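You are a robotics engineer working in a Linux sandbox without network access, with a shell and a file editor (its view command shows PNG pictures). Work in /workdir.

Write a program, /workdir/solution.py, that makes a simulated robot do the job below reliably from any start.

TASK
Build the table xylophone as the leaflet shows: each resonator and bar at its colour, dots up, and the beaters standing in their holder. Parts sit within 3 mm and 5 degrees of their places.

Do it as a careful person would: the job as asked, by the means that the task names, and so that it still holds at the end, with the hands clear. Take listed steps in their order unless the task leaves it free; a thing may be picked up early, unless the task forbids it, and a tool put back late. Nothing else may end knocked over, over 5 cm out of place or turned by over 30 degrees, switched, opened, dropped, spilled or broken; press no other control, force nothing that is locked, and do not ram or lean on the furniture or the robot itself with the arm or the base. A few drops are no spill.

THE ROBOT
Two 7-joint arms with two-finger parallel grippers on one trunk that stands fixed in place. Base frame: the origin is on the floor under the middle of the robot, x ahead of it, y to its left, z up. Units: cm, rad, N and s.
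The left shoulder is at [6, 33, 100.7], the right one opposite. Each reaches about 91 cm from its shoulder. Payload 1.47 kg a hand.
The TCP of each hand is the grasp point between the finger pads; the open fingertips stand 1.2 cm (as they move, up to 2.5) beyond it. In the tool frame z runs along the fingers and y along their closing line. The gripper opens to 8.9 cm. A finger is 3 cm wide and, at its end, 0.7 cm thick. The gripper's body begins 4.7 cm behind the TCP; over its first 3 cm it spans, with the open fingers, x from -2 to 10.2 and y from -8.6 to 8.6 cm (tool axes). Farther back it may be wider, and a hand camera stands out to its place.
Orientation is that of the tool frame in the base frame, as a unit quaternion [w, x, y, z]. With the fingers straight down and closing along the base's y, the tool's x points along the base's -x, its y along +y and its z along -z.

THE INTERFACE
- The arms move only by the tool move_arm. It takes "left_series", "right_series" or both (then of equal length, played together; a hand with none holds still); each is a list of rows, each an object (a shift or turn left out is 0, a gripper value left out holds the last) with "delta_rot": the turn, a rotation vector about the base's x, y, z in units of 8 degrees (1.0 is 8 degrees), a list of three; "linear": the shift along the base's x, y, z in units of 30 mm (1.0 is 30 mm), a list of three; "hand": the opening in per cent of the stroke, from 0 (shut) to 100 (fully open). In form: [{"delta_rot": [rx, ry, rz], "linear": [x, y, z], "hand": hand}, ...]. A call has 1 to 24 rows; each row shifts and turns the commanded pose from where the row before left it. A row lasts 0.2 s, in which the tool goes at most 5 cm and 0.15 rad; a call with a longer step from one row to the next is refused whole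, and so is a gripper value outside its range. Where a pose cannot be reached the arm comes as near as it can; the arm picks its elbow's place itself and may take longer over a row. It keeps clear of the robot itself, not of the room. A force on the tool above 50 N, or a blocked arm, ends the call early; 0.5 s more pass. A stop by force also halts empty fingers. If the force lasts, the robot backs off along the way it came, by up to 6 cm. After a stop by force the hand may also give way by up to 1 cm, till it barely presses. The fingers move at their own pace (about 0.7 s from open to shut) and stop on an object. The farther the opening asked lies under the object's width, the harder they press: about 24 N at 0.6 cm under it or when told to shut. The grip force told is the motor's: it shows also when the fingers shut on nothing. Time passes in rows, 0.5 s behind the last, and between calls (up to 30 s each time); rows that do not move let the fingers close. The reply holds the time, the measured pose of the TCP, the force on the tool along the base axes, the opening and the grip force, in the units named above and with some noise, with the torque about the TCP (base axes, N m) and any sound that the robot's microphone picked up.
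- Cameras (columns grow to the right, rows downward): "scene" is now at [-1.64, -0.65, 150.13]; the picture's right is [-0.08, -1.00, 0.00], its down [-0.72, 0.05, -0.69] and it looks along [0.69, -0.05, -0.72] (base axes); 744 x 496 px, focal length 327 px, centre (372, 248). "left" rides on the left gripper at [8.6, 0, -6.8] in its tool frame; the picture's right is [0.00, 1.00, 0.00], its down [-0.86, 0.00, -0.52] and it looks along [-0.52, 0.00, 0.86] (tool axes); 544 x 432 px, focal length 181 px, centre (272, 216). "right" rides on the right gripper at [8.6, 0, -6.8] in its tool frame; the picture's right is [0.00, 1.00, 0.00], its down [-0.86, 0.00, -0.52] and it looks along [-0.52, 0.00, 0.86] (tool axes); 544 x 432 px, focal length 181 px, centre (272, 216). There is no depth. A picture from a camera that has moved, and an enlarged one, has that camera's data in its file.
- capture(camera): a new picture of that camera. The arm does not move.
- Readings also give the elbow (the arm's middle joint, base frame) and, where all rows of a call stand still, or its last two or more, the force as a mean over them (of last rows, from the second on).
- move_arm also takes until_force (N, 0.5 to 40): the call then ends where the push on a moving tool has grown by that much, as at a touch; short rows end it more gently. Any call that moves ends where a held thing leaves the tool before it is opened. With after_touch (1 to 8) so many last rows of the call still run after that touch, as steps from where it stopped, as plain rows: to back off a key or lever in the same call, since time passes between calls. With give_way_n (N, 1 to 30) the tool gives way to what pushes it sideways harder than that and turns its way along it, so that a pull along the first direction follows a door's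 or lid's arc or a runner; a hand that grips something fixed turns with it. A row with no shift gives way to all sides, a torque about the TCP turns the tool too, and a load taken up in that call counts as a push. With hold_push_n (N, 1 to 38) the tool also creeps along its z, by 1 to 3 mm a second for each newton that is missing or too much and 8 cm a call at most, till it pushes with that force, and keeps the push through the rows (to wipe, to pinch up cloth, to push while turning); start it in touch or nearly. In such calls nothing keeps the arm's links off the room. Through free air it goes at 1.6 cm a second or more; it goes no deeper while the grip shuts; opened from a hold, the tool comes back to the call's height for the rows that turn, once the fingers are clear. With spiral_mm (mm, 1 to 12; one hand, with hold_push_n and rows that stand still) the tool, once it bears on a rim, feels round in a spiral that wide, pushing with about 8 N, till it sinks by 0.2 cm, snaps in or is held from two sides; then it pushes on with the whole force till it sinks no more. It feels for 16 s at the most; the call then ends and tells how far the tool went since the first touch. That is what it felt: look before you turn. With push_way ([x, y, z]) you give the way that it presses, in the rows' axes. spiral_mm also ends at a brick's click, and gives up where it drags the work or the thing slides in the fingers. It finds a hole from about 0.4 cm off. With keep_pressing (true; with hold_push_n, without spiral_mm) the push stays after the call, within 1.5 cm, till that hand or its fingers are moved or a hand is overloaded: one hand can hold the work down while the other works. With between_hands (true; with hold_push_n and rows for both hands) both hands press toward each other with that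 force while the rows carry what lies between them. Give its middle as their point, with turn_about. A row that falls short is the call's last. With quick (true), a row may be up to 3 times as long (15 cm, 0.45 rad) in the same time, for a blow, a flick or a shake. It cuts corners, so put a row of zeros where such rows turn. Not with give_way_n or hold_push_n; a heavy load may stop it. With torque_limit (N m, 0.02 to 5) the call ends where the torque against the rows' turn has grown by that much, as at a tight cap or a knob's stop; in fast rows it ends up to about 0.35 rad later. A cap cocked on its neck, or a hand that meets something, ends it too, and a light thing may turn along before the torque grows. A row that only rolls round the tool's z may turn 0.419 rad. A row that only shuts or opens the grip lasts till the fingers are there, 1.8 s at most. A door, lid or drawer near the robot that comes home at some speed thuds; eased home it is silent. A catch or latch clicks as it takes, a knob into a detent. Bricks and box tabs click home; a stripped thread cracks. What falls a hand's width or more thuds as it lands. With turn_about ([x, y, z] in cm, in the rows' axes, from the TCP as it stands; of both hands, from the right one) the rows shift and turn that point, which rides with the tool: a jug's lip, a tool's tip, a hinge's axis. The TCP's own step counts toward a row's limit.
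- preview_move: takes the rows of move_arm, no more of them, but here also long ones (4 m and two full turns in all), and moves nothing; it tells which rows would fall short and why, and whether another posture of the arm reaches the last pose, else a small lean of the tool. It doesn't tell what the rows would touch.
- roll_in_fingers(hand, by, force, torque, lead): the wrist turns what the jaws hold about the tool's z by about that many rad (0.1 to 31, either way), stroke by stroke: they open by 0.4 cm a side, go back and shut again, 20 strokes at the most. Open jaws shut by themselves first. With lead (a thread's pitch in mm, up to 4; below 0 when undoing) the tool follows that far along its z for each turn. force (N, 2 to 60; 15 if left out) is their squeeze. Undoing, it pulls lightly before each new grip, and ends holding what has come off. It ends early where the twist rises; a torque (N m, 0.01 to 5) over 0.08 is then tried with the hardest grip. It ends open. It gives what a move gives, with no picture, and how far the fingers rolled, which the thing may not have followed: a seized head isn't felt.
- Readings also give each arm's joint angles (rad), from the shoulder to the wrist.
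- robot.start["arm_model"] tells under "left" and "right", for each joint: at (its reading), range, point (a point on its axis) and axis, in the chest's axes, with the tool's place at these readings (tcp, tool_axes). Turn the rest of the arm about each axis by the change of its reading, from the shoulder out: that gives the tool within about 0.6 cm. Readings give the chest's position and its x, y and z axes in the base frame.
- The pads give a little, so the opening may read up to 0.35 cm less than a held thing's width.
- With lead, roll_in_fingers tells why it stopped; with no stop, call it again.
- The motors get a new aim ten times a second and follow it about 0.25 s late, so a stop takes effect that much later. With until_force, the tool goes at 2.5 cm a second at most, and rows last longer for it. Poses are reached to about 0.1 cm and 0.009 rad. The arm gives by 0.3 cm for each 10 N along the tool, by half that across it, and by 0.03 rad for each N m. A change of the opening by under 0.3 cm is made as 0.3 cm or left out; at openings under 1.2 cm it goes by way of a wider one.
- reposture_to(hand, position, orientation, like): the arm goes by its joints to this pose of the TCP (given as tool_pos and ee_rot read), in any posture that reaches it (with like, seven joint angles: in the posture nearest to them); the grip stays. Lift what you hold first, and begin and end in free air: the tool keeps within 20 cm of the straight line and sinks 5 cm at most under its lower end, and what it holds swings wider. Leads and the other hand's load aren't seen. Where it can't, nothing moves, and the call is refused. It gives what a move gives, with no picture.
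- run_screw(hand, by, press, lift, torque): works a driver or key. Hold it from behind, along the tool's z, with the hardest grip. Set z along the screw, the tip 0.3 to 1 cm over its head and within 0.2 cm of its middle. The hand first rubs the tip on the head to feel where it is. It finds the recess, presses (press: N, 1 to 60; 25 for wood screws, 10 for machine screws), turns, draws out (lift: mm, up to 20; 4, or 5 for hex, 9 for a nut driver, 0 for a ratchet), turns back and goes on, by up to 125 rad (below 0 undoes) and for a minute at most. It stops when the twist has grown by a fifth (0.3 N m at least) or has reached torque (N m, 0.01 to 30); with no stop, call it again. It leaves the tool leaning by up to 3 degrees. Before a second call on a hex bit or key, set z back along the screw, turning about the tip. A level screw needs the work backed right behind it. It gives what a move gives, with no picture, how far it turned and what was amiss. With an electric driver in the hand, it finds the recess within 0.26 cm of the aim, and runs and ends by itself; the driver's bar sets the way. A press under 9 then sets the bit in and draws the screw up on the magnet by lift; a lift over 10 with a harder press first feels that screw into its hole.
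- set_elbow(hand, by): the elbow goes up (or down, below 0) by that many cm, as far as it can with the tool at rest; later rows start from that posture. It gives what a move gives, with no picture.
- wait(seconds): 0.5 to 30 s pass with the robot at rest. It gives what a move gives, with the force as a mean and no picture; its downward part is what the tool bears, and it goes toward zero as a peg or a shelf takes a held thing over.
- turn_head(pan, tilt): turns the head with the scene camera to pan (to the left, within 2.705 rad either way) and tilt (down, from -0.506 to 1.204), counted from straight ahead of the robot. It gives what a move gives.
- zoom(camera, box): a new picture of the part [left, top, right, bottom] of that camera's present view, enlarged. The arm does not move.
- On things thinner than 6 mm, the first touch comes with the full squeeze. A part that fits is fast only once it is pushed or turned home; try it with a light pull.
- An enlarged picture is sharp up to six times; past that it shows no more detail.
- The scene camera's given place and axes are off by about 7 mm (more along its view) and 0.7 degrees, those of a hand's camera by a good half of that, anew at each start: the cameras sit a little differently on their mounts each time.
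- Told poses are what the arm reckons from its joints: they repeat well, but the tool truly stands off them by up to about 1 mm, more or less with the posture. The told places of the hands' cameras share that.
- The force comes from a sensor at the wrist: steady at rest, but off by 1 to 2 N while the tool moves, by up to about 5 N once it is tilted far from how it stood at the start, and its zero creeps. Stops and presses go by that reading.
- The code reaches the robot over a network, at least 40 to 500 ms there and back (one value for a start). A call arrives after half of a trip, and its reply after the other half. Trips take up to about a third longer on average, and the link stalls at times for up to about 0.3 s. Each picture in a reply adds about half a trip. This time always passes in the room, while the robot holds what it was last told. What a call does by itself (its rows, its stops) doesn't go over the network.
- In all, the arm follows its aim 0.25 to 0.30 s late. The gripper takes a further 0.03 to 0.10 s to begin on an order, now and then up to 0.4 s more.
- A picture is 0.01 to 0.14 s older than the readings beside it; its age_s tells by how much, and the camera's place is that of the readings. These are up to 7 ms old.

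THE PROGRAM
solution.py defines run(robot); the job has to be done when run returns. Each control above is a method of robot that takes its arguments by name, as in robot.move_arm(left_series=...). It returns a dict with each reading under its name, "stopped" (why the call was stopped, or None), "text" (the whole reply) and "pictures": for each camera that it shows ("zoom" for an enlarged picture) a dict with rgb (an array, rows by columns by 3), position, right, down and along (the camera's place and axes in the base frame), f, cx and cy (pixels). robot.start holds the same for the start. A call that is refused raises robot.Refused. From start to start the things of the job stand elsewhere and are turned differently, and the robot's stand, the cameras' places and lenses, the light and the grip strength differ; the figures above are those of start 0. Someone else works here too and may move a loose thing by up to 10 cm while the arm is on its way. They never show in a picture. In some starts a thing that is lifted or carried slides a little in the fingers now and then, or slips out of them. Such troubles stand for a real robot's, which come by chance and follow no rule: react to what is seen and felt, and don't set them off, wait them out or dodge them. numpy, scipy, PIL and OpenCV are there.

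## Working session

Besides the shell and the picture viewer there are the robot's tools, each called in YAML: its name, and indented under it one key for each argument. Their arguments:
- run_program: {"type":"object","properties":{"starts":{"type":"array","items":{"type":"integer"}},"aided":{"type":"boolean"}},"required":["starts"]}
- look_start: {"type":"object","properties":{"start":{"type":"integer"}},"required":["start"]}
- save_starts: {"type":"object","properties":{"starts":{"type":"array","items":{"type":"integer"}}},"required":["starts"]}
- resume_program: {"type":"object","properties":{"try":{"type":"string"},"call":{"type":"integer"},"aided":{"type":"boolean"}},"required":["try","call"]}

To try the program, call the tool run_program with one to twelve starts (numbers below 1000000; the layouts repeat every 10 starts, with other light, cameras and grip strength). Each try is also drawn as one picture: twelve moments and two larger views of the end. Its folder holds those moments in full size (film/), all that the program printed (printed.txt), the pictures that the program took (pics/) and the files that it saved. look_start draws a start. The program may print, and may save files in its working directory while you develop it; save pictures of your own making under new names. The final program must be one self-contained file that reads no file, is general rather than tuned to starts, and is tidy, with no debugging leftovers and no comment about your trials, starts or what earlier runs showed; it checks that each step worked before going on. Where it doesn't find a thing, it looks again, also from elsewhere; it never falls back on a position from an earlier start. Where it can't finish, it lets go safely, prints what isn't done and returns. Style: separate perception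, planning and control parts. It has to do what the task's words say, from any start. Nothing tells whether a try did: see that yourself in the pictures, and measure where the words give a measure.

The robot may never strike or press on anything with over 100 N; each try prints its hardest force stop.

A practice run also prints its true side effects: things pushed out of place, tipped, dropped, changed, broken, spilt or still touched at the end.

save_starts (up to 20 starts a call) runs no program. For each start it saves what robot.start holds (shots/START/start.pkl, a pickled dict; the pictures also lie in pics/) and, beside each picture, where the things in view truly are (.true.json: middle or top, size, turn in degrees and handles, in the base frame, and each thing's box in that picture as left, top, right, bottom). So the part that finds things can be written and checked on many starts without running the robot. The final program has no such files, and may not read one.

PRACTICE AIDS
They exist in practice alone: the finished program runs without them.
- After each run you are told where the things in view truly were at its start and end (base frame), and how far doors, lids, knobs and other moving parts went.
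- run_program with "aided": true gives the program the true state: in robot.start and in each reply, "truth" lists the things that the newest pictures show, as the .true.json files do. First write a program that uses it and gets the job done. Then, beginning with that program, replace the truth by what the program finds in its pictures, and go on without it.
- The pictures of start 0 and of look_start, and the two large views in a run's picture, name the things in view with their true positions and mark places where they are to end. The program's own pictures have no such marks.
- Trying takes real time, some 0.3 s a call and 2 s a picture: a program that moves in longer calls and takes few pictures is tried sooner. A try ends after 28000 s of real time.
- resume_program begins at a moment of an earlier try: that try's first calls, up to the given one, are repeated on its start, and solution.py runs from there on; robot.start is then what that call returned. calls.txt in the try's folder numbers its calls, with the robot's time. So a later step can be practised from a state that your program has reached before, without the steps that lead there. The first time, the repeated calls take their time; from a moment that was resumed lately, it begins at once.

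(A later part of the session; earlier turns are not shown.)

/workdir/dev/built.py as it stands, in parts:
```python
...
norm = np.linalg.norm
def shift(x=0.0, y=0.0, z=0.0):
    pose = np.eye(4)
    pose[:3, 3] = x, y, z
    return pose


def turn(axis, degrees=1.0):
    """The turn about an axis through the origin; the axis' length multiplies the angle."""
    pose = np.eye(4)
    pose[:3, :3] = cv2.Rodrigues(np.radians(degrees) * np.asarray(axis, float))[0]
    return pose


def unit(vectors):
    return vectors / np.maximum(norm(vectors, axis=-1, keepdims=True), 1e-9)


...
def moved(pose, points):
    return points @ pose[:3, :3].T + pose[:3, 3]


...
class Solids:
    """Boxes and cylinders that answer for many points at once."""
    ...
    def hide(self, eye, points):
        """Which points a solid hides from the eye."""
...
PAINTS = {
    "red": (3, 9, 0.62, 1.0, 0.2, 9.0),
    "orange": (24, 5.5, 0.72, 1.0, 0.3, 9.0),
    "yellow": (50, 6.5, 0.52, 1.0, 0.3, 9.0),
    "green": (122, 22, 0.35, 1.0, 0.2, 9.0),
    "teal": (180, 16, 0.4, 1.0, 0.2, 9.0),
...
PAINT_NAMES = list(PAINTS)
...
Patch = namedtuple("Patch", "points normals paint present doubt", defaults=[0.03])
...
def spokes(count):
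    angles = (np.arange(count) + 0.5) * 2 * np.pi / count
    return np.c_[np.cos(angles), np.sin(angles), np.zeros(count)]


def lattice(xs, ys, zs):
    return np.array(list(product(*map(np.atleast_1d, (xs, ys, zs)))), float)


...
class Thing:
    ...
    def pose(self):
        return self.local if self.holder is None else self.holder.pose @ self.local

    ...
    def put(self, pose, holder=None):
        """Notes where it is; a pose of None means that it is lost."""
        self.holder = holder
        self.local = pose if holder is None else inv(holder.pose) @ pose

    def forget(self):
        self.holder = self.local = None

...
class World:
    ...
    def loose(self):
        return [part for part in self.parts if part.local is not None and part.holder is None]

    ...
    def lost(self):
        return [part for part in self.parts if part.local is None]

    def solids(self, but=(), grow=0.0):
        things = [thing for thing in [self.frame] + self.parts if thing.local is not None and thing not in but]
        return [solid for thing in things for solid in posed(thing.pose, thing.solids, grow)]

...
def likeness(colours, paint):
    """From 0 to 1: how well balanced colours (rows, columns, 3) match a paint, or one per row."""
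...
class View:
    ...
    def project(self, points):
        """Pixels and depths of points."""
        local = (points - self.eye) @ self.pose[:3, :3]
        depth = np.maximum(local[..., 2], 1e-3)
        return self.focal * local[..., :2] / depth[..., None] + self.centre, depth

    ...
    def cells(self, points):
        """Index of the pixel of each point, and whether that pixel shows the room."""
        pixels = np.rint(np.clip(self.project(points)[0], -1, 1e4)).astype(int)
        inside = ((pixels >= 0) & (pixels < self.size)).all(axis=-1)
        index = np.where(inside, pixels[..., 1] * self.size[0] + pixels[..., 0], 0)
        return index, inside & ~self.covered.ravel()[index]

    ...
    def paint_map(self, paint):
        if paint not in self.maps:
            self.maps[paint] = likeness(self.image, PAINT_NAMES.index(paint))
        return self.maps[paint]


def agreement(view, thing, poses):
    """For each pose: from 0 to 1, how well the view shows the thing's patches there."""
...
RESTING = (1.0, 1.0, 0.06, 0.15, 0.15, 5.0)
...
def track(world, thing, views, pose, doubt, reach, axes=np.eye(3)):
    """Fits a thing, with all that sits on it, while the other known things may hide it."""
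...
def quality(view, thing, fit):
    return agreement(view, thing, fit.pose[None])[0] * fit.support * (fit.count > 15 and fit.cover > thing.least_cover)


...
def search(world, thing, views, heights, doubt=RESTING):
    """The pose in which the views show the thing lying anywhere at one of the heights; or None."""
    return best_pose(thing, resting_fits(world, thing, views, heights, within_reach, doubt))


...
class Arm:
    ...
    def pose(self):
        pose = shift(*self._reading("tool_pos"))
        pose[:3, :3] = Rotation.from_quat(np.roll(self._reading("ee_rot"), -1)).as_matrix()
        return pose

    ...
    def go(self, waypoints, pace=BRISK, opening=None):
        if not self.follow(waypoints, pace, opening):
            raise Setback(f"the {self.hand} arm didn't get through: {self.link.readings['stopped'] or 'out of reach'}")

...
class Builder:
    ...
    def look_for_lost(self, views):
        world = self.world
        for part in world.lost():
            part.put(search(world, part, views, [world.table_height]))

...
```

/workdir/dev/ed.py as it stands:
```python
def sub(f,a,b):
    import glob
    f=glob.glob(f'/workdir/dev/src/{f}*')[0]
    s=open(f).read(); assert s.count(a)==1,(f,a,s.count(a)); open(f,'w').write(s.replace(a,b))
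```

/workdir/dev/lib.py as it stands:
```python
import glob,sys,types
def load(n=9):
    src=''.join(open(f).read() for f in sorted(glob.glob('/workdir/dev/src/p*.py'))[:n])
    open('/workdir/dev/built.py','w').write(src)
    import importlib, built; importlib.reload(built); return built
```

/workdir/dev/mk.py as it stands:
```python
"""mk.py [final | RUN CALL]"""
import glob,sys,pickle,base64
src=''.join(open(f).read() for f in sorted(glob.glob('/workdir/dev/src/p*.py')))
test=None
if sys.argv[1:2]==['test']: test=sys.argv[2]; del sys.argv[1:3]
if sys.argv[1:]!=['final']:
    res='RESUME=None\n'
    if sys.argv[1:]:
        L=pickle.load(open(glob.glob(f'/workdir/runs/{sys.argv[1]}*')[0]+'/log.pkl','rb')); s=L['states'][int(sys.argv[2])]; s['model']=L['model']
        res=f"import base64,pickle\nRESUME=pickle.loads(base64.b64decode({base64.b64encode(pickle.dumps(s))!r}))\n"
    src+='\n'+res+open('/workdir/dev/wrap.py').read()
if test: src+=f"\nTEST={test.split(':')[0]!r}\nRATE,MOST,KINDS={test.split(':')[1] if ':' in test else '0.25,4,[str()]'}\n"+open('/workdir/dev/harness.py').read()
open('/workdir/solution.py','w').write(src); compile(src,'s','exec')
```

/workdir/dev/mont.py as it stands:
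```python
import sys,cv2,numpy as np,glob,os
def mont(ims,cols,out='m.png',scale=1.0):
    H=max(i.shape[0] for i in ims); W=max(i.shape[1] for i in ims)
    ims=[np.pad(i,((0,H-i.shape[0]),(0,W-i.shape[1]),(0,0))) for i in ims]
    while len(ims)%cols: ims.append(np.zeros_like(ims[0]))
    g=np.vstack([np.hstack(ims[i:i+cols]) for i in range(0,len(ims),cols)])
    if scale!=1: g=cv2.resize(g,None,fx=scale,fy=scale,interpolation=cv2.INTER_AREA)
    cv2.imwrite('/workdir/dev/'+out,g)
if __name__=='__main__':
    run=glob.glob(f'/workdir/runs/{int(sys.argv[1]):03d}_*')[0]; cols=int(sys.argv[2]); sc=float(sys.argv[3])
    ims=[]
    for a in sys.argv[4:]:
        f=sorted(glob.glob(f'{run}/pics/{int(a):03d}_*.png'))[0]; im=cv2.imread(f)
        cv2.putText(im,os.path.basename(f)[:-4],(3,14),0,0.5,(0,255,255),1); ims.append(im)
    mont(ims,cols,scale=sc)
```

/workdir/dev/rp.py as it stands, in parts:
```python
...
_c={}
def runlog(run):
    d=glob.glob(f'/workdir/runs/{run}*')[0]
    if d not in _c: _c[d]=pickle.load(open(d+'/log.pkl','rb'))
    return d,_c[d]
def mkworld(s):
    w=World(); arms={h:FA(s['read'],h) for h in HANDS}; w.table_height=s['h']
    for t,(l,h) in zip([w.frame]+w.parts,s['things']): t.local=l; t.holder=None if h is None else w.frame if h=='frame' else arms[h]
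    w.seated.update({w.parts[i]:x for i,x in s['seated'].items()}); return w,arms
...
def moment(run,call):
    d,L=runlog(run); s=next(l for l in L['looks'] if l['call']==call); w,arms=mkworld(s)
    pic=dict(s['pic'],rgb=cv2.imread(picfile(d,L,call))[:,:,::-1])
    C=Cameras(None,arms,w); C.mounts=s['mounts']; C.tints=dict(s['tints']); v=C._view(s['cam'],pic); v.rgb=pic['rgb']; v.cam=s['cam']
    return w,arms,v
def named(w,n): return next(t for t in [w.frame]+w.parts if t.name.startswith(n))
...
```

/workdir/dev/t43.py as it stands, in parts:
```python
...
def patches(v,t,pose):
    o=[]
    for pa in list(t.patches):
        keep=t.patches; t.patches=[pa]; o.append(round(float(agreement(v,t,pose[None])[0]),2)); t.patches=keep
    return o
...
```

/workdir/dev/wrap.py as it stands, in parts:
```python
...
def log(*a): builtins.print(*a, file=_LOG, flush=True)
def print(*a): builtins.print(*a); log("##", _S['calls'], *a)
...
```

View /workdir/dev/m.png

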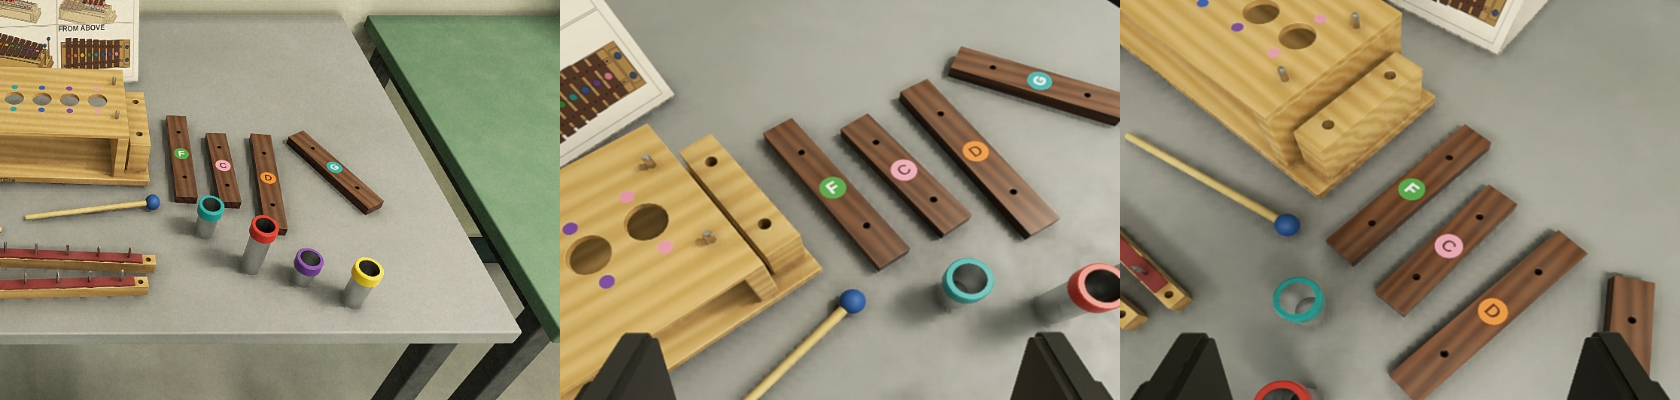

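```bash
cd /workdir/dev; cat > t66.py <<'EOF'
# colour statistics of patches over logged runs
from rp import *
import os,collections
S=collections.defaultdict(list); seen=set()
for d in sorted(glob.glob('/workdir/runs/0[23]*'),reverse=True):
    r=d.split('/')[-1]; st=r.split('start')[1]
    if st in seen or not os.path.exists(d+'/log.pkl') or r<'020' or r[:3] in('033','034','035'): continue
    try:
        _,L=runlog(r); c0=min(L['states'])
        if c0>60: continue
        w0,_=mkworld(L['states'][c0])
    except Exception as e: continue
    if st=='91':
        w0.bars[1].put(shift(74.2,-38.2,75.4)@turn(Z,-8)); w0.bars[3].put(shift(79.3,-25.8,75.4)@turn(Z,-4))
    seen.add(st)
    calls=[(l['call'],False) for l in L['looks'] if l['cam']=='scene' and 24<l['call']<=min(c0,28)][-3:]+[(l['call'],True) for l in L['looks'] if l['cam']!='scene' and l['call']>c0][::4]
    for c,own in calls:
        try: w,a,v=moment(r,c)
        except Exception as e: continue
        if not own: w=w0
        for t in [w.frame]+w.parts:
            if t.local is None or t.pose[2,2]<0.95 and not isinstance(t,Beater) or (st=='91' and own and t.name[:3] in('ora','gre')): continue
            if own and norm(t.pose[:3,3]-v.eye)>28: continue
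            for k,p in enumerate(t.patches):
                if not p.present or p.normals is None or p.paint=='grey': continue
                P=moved(t.pose,p.points); n=np.broadcast_to(p.normals,P.shape)@t.pose[:3,:3].T
                i,s=v.cells(P); s&=((n*unit(v.eye-P)).sum(1)>0.3)&~Solids(w.solids([],-0.08)).hide(v.eye,P)
                if s.sum()<max(2,len(P)*0.3): continue
                col=np.median(v.image.reshape(-1,3)[i[s]],axis=0).astype(np.float32)
                S[p.paint,type(t).__name__,'top' if np.ndim(p.normals)==1 and p.normals[2]>0.5 else 'side',own].append((int(st),c,*cv2.cvtColor(col[None,None],cv2.COLOR_RGB2HSV)[0,0]))
    _c.clear() if '_c' in globals() else None
pickle.dump(dict(S),open('/tmp/cols.pkl','wb')); print(len(seen))
EOF
cat > t67.py <<'EOF'
from rp import *
S=pickle.load(open('/tmp/cols.pkl','rb'))
for k in sorted(S,key=lambda k:(PAINT_NAMES.index(k[0]),k[1:])):
    if len(sys.argv)>1 and k[0] not in sys.argv[1:]: continue
    A=np.array(S[k]); mid=PAINTS[k[0]][0]; A[:,2]=(A[:,2]-mid+180)%360-180+mid
    like=likeness(cv2.cvtColor((A[None,:,2:]%[360,9,99]).astype(np.float32),cv2.COLOR_HSV2RGB),PAINT_NAMES.index(k[0]))[0]
    q=[0,2,50,98,100] if not k[3] else [1,5,50,95,99]
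    per=sorted((round(float(np.median(like[A[:,0]==s])),2),int(s)) for s in set(A[:,0]))[:3]
    print(k[0][:6],k[1][:3],k[2],'hand' if k[3] else 'scn ',len(A),'h',np.percentile(A[:,2],q).round().astype(int),'s',np.percentile(A[:,3],q),'v',np.percentile(A[:,4],[q[0],50,q[-1]]).round(1),[p for p in per if p[0]<.8])
EOF
OMP_NUM_THREADS=1 timeout 570 python3 t66.py && python3 t67.py | grep -v " Fra .* hand\| side hand"
```

```text
64
red Bar top scn  128 h [3 3 4 5 6] s [0.69 0.7  0.74 0.79 0.8 ] v [0.9 1.3 1.8] []
red Bar top hand 392 h [2 2 3 6 8] s [0.61 0.7  0.76 0.84 0.87] v [0.3 1.2 1.7] []
red Fra top scn  128 h [3 3 4 6 7] s [0.71 0.72 0.75 0.79 0.79] v [1.3 1.5 1.8] []
red Res side scn  210 h [0 1 3 4 4] s [0.66 0.69 0.76 0.81 0.82] v [0.9 1.2 1.9] []
red Res top scn  117 h [3 3 3 4 5] s [0.65 0.66 0.7  0.76 0.77] v [1.3 1.5 1.7] []
red Res top hand 479 h [ 1  2  4  6 10] s [0.59 0.62 0.76 0.86 0.92] v [0.2 1.3 1.7] []
orange Bar top scn  108 h [23 24 26 29 29] s [0.67 0.72 0.77 0.82 0.83] v [1.4 1.7 1.9] [(0.62, 91)]
orange Bar top hand 360 h [19 22 24 26 27] s [0.68 0.76 0.83 0.89 0.92] v [0.5 1.5 2.3] []
orange Fra top scn  128 h [25 25 27 29 30] s [0.78 0.79 0.82 0.85 0.86] v [1.5 1.7 2.1] []
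orange Res side scn  222 h [22 23 25 28 29] s [0.75 0.77 0.85 0.9  0.92] v [1.2 1.5 1.9] []
orange Res top scn  120 h [23 24 26 28 29] s [0.74 0.75 0.8  0.86 0.88] v [1.5 1.6 2. ] []
orange Res top hand 415 h [18 20 24 27 28] s [0.73 0.76 0.82 0.88 0.91] v [0.5 1.5 2. ] []
yellow Bar top scn  112 h [48 48 49 52 52] s [0.68 0.71 0.75 0.79 0.81] v [1.5 1.7 2.3] []
yellow Bar top hand 407 h [45 46 48 50 52] s [0.73 0.75 0.81 0.89 0.91] v [0.4 1.4 2.4] []
yellow Fra top scn  128 h [49 49 50 52 52] s [0.74 0.75 0.79 0.83 0.84] v [1.6 1.7 2.1] []
yellow Res side scn  128 h [46 47 50 52 53] s [0.71 0.73 0.81 0.87 0.87] v [1.  1.4 2.1] []
yellow Res top scn  64 h [47 49 51 55 60] s [0.45 0.55 0.71 0.8  0.82] v [1.5 1.7 2. ] [(0.16, 42), (0.41, 91)]
yellow Res top hand 573 h [44 46 48 51 53] s [0.38 0.51 0.78 0.85 0.88] v [0.4 1.6 2.1] []
green Bar top scn  128 h [109 111 115 118 119] s [0.44 0.45 0.48 0.52 0.54] v [0.8 1.1 1.3] []
green Bar top hand 399 h [103 110 118 121 122] s [0.45 0.46 0.52 0.62 0.67] v [0.2 0.9 1.4] []
green Fra top scn  131 h [109 109 117 120 121] s [0.49 0.5  0.52 0.55 0.57] v [1.  1.1 1.3] []
green Res side scn  140 h [117 119 122 124 125] s [0.47 0.49 0.55 0.59 0.6 ] v [0.7 0.9 1.1] []
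green Res top scn  71 h [116 117 120 123 123] s [0.44 0.45 0.5  0.55 0.56] v [0.9 1.1 1.2] []
green Res top hand 585 h [105 110 117 121 123] s [0.38 0.42 0.52 0.63 0.7 ] v [0.3 0.9 1.3] []
teal Bar top scn  68 h [182 182 184 185 186] s [0.55 0.55 0.61 0.68 0.69] v [1.  1.1 1.4] []
teal Bar top hand 319 h [172 176 183 185 186] s [0.47 0.54 0.69 0.77 0.79] v [0.2 0.9 1.5] []
teal Fra top scn  134 h [180 181 183 184 184] s [0.55 0.58 0.67 0.72 0.73] v [1.  1.2 1.4] []
teal Res side scn  254 h [182 182 184 185 186] s [0.65 0.68 0.76 0.82 0.84] v [0.7 1.  1.4] []
teal Res top scn  128 h [182 183 184 185 186] s [0.62 0.62 0.68 0.71 0.74] v [1.1 1.3 1.5] []
teal Res top hand 678 h [164 172 182 184 185] s [0.44 0.51 0.66 0.74 0.77] v [0.2 1.  1.5] []
blue Bar top scn  128 h [222 222 224 227 227] s [0.57 0.58 0.64 0.69 0.7 ] v [1.1 1.2 1.7] []
blue Bar top hand 277 h [221 222 223 229 277] s [0.31 0.56 0.68 0.74 0.78] v [0.3 0.9 1.6] []
blue Fra top scn  133 h [221 221 223 226 227] s [0.57 0.59 0.66 0.7  0.71] v [1.1 1.3 1.6] []
blue Res side scn  174 h [219 220 222 224 225] s [0.62 0.67 0.74 0.78 0.79] v [0.9 1.1 1.4] []
blue Res top scn  95 h [220 220 222 223 223] s [0.62 0.63 0.68 0.73 0.74] v [1.1 1.3 1.7] []
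blue Res top hand 572 h [216 220 223 225 227] s [0.44 0.53 0.65 0.73 0.76] v [0.3 1.1 1.7] []
purple Bar top scn  66 h [270 270 272 274 274] s [0.5  0.5  0.53 0.57 0.58] v [1.  1.1 1.3] []
purple Bar top hand 223 h [267 268 270 274 304] s [0.33 0.47 0.55 0.61 0.63] v [0.3 0.9 1.3] []
purple Fra top scn  128 h [269 269 270 274 275] s [0.49 0.5  0.54 0.57 0.58] v [1.  1.2 1.4] []
purple Res side scn  154 h [264 266 269 271 271] s [0.49 0.52 0.59 0.63 0.65] v [0.6 0.9 1.4] []
purple Res top scn  81 h [267 268 269 271 273] s [0.48 0.49 0.52 0.55 0.57] v [1.1 1.2 1.4] []
purple Res top hand 641 h [266 267 270 277 317] s [0.33 0.38 0.49 0.58 0.6 ] v [0.2 1.  1.5] []
pink Bar top scn  128 h [329 330 338 343 344] s [0.25 0.26 0.33 0.4  0.41] v [1.4 1.7 2. ] []
pink Bar top hand 279 h [336 337 343 352 372] s [0.32 0.34 0.4  0.5  0.52] v [0.5 1.5 2. ] []
pink Fra top scn  128 h [332 333 338 342 343] s [0.29 0.3  0.35 0.4  0.41] v [1.4 1.7 2.1] []
pink Res side scn  256 h [334 336 341 343 344] s [0.32 0.36 0.4  0.44 0.46] v [1.3 1.5 1.8] []
pink Res top scn  128 h [331 334 340 346 346] s [0.3  0.31 0.36 0.39 0.4 ] v [1.4 1.7 1.9] []
pink Res top hand 588 h [335 339 344 361 377] s [0.25 0.3  0.37 0.51 0.65] v [0.1 1.5 2.1] []
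wood Fra top scn  190 h [32 33 37 39 40] s [0.41 0.43 0.47 0.51 0.53] v [1.3 1.5 1.9] []
wood Rai side scn  372 h [31 32 33 35 36] s [0.46 0.47 0.52 0.58 0.6 ] v [0.7 1.1 1.7] []
wood Rai top scn  384 h [31 32 35 39 40] s [0.39 0.4  0.46 0.54 0.55] v [1.  1.5 1.7] []
wood Rai top hand 983 h [23 29 34 36 38] s [0.31 0.36 0.47 0.57 0.63] v [0.6 1.3 1.8] []
rosewo Bar side scn  329 h [ 7 15 20 29 33] s [0.21 0.3  0.45 0.59 0.68] v [0.2 0.3 0.5] []
rosewo Bar top scn  884 h [19 21 23 25 27] s [0.42 0.44 0.49 0.56 0.59] v [0.5 0.7 1.1] []
rosewo Bar top hand 3010 h [19 21 23 25 27] s [0.38 0.44 0.53 0.59 0.63] v [0.4 0.6 1. ] []
felt Rai top scn  381 h [-1 -1  0  3  3] s [0.49 0.51 0.54 0.59 0.61] v [0.7 1.  1.1] []
felt Rai top hand 885 h [-2 -1  2 10 16] s [0.33 0.45 0.59 0.69 0.75] v [0.2 0.8 1.1] []
```

```bash
cd /workdir/dev; cat > e1.py <<'EOF'
from ed import sub
sub('p2','"orange": (24, 5.5, 0.72, 1.0, 0.3, 9.0),','"orange": (25, 6, 0.7, 1.0, 0.3, 9.0),')
sub('p3','''    orange, pink = (green < 205) & (blue < 100), (green < 228) & (blue > green + 15)
    least = (red > 248) * green * (1.8 * orange + 1.45 * pink).astype(np.float32)
''','''    orange = (red > 225) & (green < np.minimum(2.2 * red - 345, 205)) & (blue < 100)
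    pink = (red > 248) & (green < 228) & (blue > green + 15)
    least = green * (1.8 * orange + 1.45 * pink).astype(np.float32)
''')
sub('p2','''                        Patch(0.92 * spokes(12) - self.THICKNESS * Z, -Z, "rosewood", True),
                        Patch(lattice(xs, (-1.1, 1.1), -self.THICKNESS), -Z, "rosewood", True)]
''','''                        Patch(lattice(xs, (-1.1, 1.1), -self.THICKNESS), -Z, "rosewood", True)]
        self.patches += [Patch(0.5 * spokes(6) + (x, 0, -self.THICKNESS), -Z, "rosewood", True) for x in (-1.2, 0, 1.2)]
''')
sub('p2','''    def overturned(self):
        """Whether the hand can't turn far enough to right it in one go."""''','''    def upset(self):
        """Whether it doesn't lie the usual way."""
        return abs(self.pose[2, 2] - self.rests[0][2, 2]) > 0.1

    def overturned(self):
        """Whether the hand can't turn far enough to right it in one go."""''')
sub('p6','''            if part in strays and (thorough or abs(part.pose[2, 2] - part.rests[0][2, 2]) > 0.1):''','''            if part in strays and (thorough or part.upset()):''')
sub('p6','''        world = self.world
        for part in world.lost():
            part.put(search(world, part, views, [world.table_height]))
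''','''        """Parts that lie the usual way claim their places first, since upset ones are harder to tell apart."""
        world, upset = self.world, []
        for part in world.lost():
            part.put(search(world, part, views, [world.table_height]))
            if part in world.loose() and part.upset():
                upset.append(part)
                part.forget()
        for part in upset:
            part.put(search(world, part, views, [world.table_height]))
''')
EOF
PYTHONPATH=. python3 e1.py; awk 'length>120' src/p*; cat > t68.py <<'EOF'
# first survey of logged runs with the built code: quality of every find
from rp import *
import os,rp
seen=set(); Q=[]; k=0
for d in sorted(glob.glob('/workdir/runs/0[23]*'),reverse=True):
    r=d.split('/')[-1]; st=r.split('start')[1]
    if st in seen or not os.path.exists(d+'/log.pkl') or r<'020' or r[:3] in('033',): continue
    try:
        _,L=runlog(r); c0=min(L['states'])
        if c0>60: continue
    except Exception as e: continue
    seen.add(st); k+=1
    if k%2!=int(sys.argv[1]): rp._c.clear(); continue
    w0,_=mkworld(L['states'][c0])
    calls=[l['call'] for l in L['looks'] if l['cam']=='scene' and l['call']<=c0]; calls=[c for c in calls if c>15][3:6]
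    ms=[moment(r,c) for c in calls]; w=ms[0][0]; w.frame.put(w0.frame.pose); vs=[m[2] for m in ms]
    b=Builder.__new__(Builder); b.world=w; b.look_for_lost(vs)
    for t,t0 in zip(w.parts,w0.parts):
        if t.local is None: print(r,t.name,'LOST',t0.local is None); continue
        twins=[x for x in w0.parts if x.kind==t.kind and x.local is not None]
        e=min([norm(t.pose[:3,3]-x.pose[:3,3]) for x in twins],default=99)
        q=max(quality(v,t,track(w,t,[v],t.pose,RESTING,.4)) for v in vs); Q.append((q,r,t.name))
        if e>0.6 or t.upset(): print(r,t.name,'moved',round(e,1),t.upset(),t.pose[:3,3])
    rp._c.clear()
print(len(Q),[(round(q,2),r[-2:],n) for q,r,n in sorted(Q)[:14]])
EOF
export OMP_NUM_THREADS=1; python3 -c "import rp"; (timeout 560 python3 t68.py 0 > /tmp/a.txt 2>&1 &) ; sleep 2; timeout 560 python3 t68.py 1; sleep 10; cat /tmp/a.txt
```

```text
036_start91 orange bar moved 13.2 False [ 74.09 -38.1   75.39]
036_start91 green bar moved 13.0 False [ 79.19 -25.72  75.39]
027_start42 yellow resonator moved 8.4 True [ 59.12 -49.23  73.8 ]
640 [(np.float64(0.47), '42', 'yellow resonator'), (np.float64(0.49), '91', 'orange bar'), (np.float64(0.52), '91', 'yellow resonator'), (np.float64(0.62), '75', 'orange bar'), (np.float64(0.7), '59', 'pink resonator'), (np.float64(0.72), '46', 'pink resonator'), (np.float64(0.73), '41', 'blue resonator'), (np.float64(0.73), '91', 'beater 2'), (np.float64(0.74), '73', 'beater 2'), (np.float64(0.74), '91', 'blue resonator'), (np.float64(0.74), '51', 'blue resonator'), (np.float64(0.74), '41', 'pink resonator'), (np.float64(0.75), '66', 'beater 2'), (np.float64(0.75), '73', 'pink resonator')]
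640 [(np.float64(0.68), '50', 'green resonator'), (np.float64(0.72), '90', 'orange bar'), (np.float64(0.72), '90', 'green resonator'), (np.float64(0.73), '43', 'blue resonator'), (np.float64(0.73), '58', 'beater 2'), (np.float64(0.73), '31', 'blue resonator'), (np.float64(0.73), '50', 'beater 2'), (np.float64(0.75), '92', 'beater 2'), (np.float64(0.76), '44', 'beater 2'), (np.float64(0.76), '72', 'blue resonator'), (np.float64(0.76), '90', 'beater 2'), (np.float64(0.76), '67', 'beater 2'), (np.float64(0.77), '31', 'teal resonator'), (np.float64(0.77), '67', 'teal resonator')]
```

```bash
cd /workdir/dev; cat > t69.py <<'EOF'
from rp import *
ims=[]
for r,name in (('036_start91','orange bar'),('035_start75','orange bar'),('036_start90','orange bar'),('027_start42','yellow res'),('036_start91','yellow res'),('028_start59','pink res'),('028_start50','green res')):
    _,L=runlog(r); c0=min(L['states']); w0,_=mkworld(L['states'][c0]); t=named(w0,name)
    if r[-2:]=='91': w0.bars[1].put(shift(74.09,-38.1,75.39)@turn(Z,-8)); w0.bars[3].put(shift(79.19,-25.72,75.39)@turn(Z,-4))
    calls=[l['call'] for l in L['looks'] if l['cam']=='scene' and 15<l['call']<=c0][3:6]
    v=moment(r,calls[1 if t.pose[1,3]>0 else 2])[2]; f=track(w0,t,[v],t.pose,RESTING,.4); print(r,name,f"s{f.support:.2f} c{f.cover:.2f} a{agreement(v,t,f.pose[None])[0]:.2f}")
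    p=t.patches[0]; i,s=v.cells(moved(f.pose,p.points))
    print('  raw',v.rgb.reshape(-1,3)[i][::3].tolist(),'like',v.paint_map(p.paint).ravel()[i].round(1))
    print('  hsv',cv2.cvtColor(v.image.reshape(-1,3)[i][None],cv2.COLOR_RGB2HSV)[0][::3].round(2).tolist().__repr__()[:0],cv2.cvtColor(v.image.reshape(-1,3)[i][None],cv2.COLOR_RGB2HSV)[0][::3,:2].T)
    x,y=v.project(f.pose[:3,3])[0].astype(int); a=v.rgb[y-25:y+35,x-25:x+25,::-1]; b=np.repeat((v.paint_map(p.paint)[y-25:y+35,x-25:x+25,None]*255).astype(np.uint8),3,2)
    ims.append(cv2.resize(np.r_[a,b],None,fx=3.5,fy=3.5,interpolation=cv2.INTER_NEAREST))
mont(ims,7)
EOF
python3 t69.py
```

```text
036_start91 orange bar s1.00 c0.98 a0.49
  raw [[239, 151, 66], [237, 152, 67], [242, 151, 66], [229, 138, 50]] like [0.9 1.  1.  1.  0.8 1.  1.  1.  1.  1.  1.  0.9]
  hsv  [[23.16 23.76 24.71 25.22]
 [ 0.69  0.7   0.7   0.74]]
035_start75 orange bar s0.99 c0.84 a0.62
  raw [[210, 122, 53], [210, 120, 48], [209, 118, 43], [209, 116, 40]] like [1. 1. 1. 1. 1. 1. 1. 1. 1. 1. 1. 1.]
  hsv  [[25.02 25.52 25.58 25.71]
 [ 0.73  0.76  0.77  0.79]]
036_start90 orange bar s0.98 c0.92 a0.73
  raw [[229, 131, 45], [228, 131, 46], [227, 130, 45], [227, 125, 33]] like [1. 1. 1. 1. 1. 1. 1. 1. 1. 1. 1. 1.]
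  hsv  [[26.13 26.42 26.33 27.37]
 [ 0.75  0.76  0.76  0.8 ]]
027_start42 yellow res s0.44 c0.44 a0.76
  raw [[255, 244, 89], [251, 238, 101], [255, 244, 91], [255, 246, 82], [253, 245, 90], [251, 241, 83]] like [0.1 0.  0.  0.3 0.  0.  0.2 0.3 0.6 0.2 0.2 0.4 0.  0.  0.2 0.1]
  hsv  [[60.5  59.39 60.1  60.26 62.13 60.79]
 [ 0.58  0.49  0.56  0.63  0.58  0.61]]
036_start91 yellow res s0.61 c0.61 a0.85
  raw [[242, 226, 103], [246, 236, 111], [237, 226, 114], [239, 227, 117], [243, 226, 100], [248, 230, 90]] like [0.7 0.  0.3 0.4 0.3 0.2 0.  0.  0.  0.  0.2 0.8 0.8 1.  1.  1. ]
  hsv  [[55.26 57.83 56.59 57.05 55.28 54.75]
 [ 0.49  0.47  0.4   0.39  0.5   0.58]]
028_start59 pink res s0.72 c0.72 a0.98
  raw [[225, 133, 143], [221, 131, 140], [222, 126, 136], [220, 125, 135], [218, 121, 132], [222, 132, 140]] like [1. 1. 1. 1. 1. 1. 1. 1. 1. 1. 1. 1. 1. 1. 1. 1.]
  hsv  [[342.65 343.4  343.57 343.45 343.85 343.57]
 [  0.36   0.37   0.39   0.39   0.41   0.36]]
028_start50 green res s0.70 c0.70 a0.97
  raw [[66, 142, 62], [70, 136, 66], [79, 135, 75], [65, 137, 59], [65, 134, 61], [66, 140, 61]] like [1.  1.  1.  1.  1.  0.7 1.  1.  1.  1.  1.  1.  1.  1.  1.  1. ]
  hsv  [[120.15 120.33 121.88 118.2  121.23 120.3 ]
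 [  0.51   0.44   0.36   0.48   0.45   0.47]]
```

View /workdir/dev/m.png

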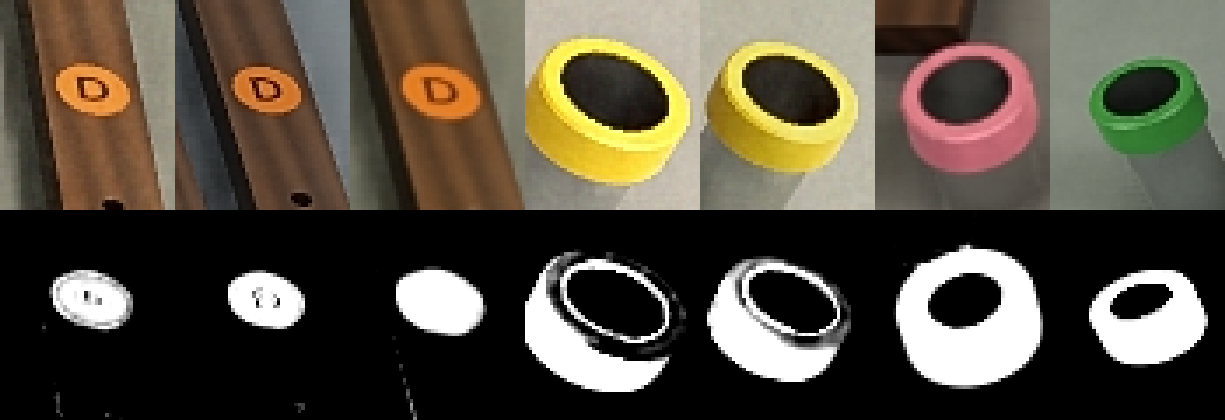

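```bash
cd /workdir/dev; cat > e1.py <<'EOF'
from ed import sub
sub('p3','''    """Gives back the red that overexposure cuts off, without which orange would look yellow and pink pale."""''','''    """Gives back the red that overexposure cuts off, without which warm colours look paler and greener."""''')
sub('p3','''    pink = (red > 248) & (green < 228) & (blue > green + 15)
    least = green * (1.8 * orange + 1.45 * pink).astype(np.float32)
''','''    yellow = (red > 232) & (green > 0.92 * red) & (blue < 125)
    pink = (red > 248) & (green < 228) & (blue > green + 15)
    least = green * (1.8 * orange + 1.17 * yellow + 1.45 * pink).astype(np.float32)
''')
sub('p2','''side * Y, "rosewood", True)
                         for side in (-1, 1)]''','''side * Y, "rosewood", True, 0.4)
                         for side in (-1, 1)]''')
sub('p2','''# doubt is high for shiny metal, which may mirror any colour.''','''# doubt is high for shiny metal, which may mirror any colour, and for dark wood in the shade.''')
EOF
PYTHONPATH=. python3 e1.py; awk 'length>120' src/p*; sed -i 's/(round(q,2),r/(round(float(q),2),r/' t68.py
export OMP_NUM_THREADS=1; python3 -c "import rp"; (timeout 560 python3 t68.py 0 > /tmp/a.txt 2>&1 &) ; sleep 2; timeout 560 python3 t68.py 1; sleep 15; cat /tmp/a.txt
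```

```text
036_start91 orange bar moved 13.2 False [ 74.09 -38.1   75.39]
036_start91 green bar moved 13.0 False [ 79.19 -25.72  75.39]
640 [(0.7, '59', 'pink resonator'), (0.72, '46', 'pink resonator'), (0.73, '41', 'blue resonator'), (0.73, '91', 'beater 2'), (0.73, '55', 'yellow resonator'), (0.74, '73', 'beater 2'), (0.74, '91', 'blue resonator'), (0.74, '51', 'blue resonator'), (0.74, '41', 'pink resonator'), (0.75, '66', 'beater 2'), (0.75, '73', 'pink resonator'), (0.75, '75', 'orange bar'), (0.75, '61', 'blue resonator'), (0.76, '75', 'pink bar')]
640 [(0.66, '44', 'yellow resonator'), (0.68, '50', 'green resonator'), (0.72, '90', 'orange bar'), (0.72, '90', 'green resonator'), (0.73, '43', 'blue resonator'), (0.73, '58', 'beater 2'), (0.73, '31', 'blue resonator'), (0.73, '50', 'beater 2'), (0.75, '92', 'beater 2'), (0.76, '44', 'beater 2'), (0.76, '72', 'blue resonator'), (0.76, '90', 'beater 2'), (0.76, '67', 'beater 2'), (0.77, '31', 'teal resonator')]
```

```bash
cd /workdir/dev; python3 mk.py; cp -r src src_v12
```

```text
(no output)
```

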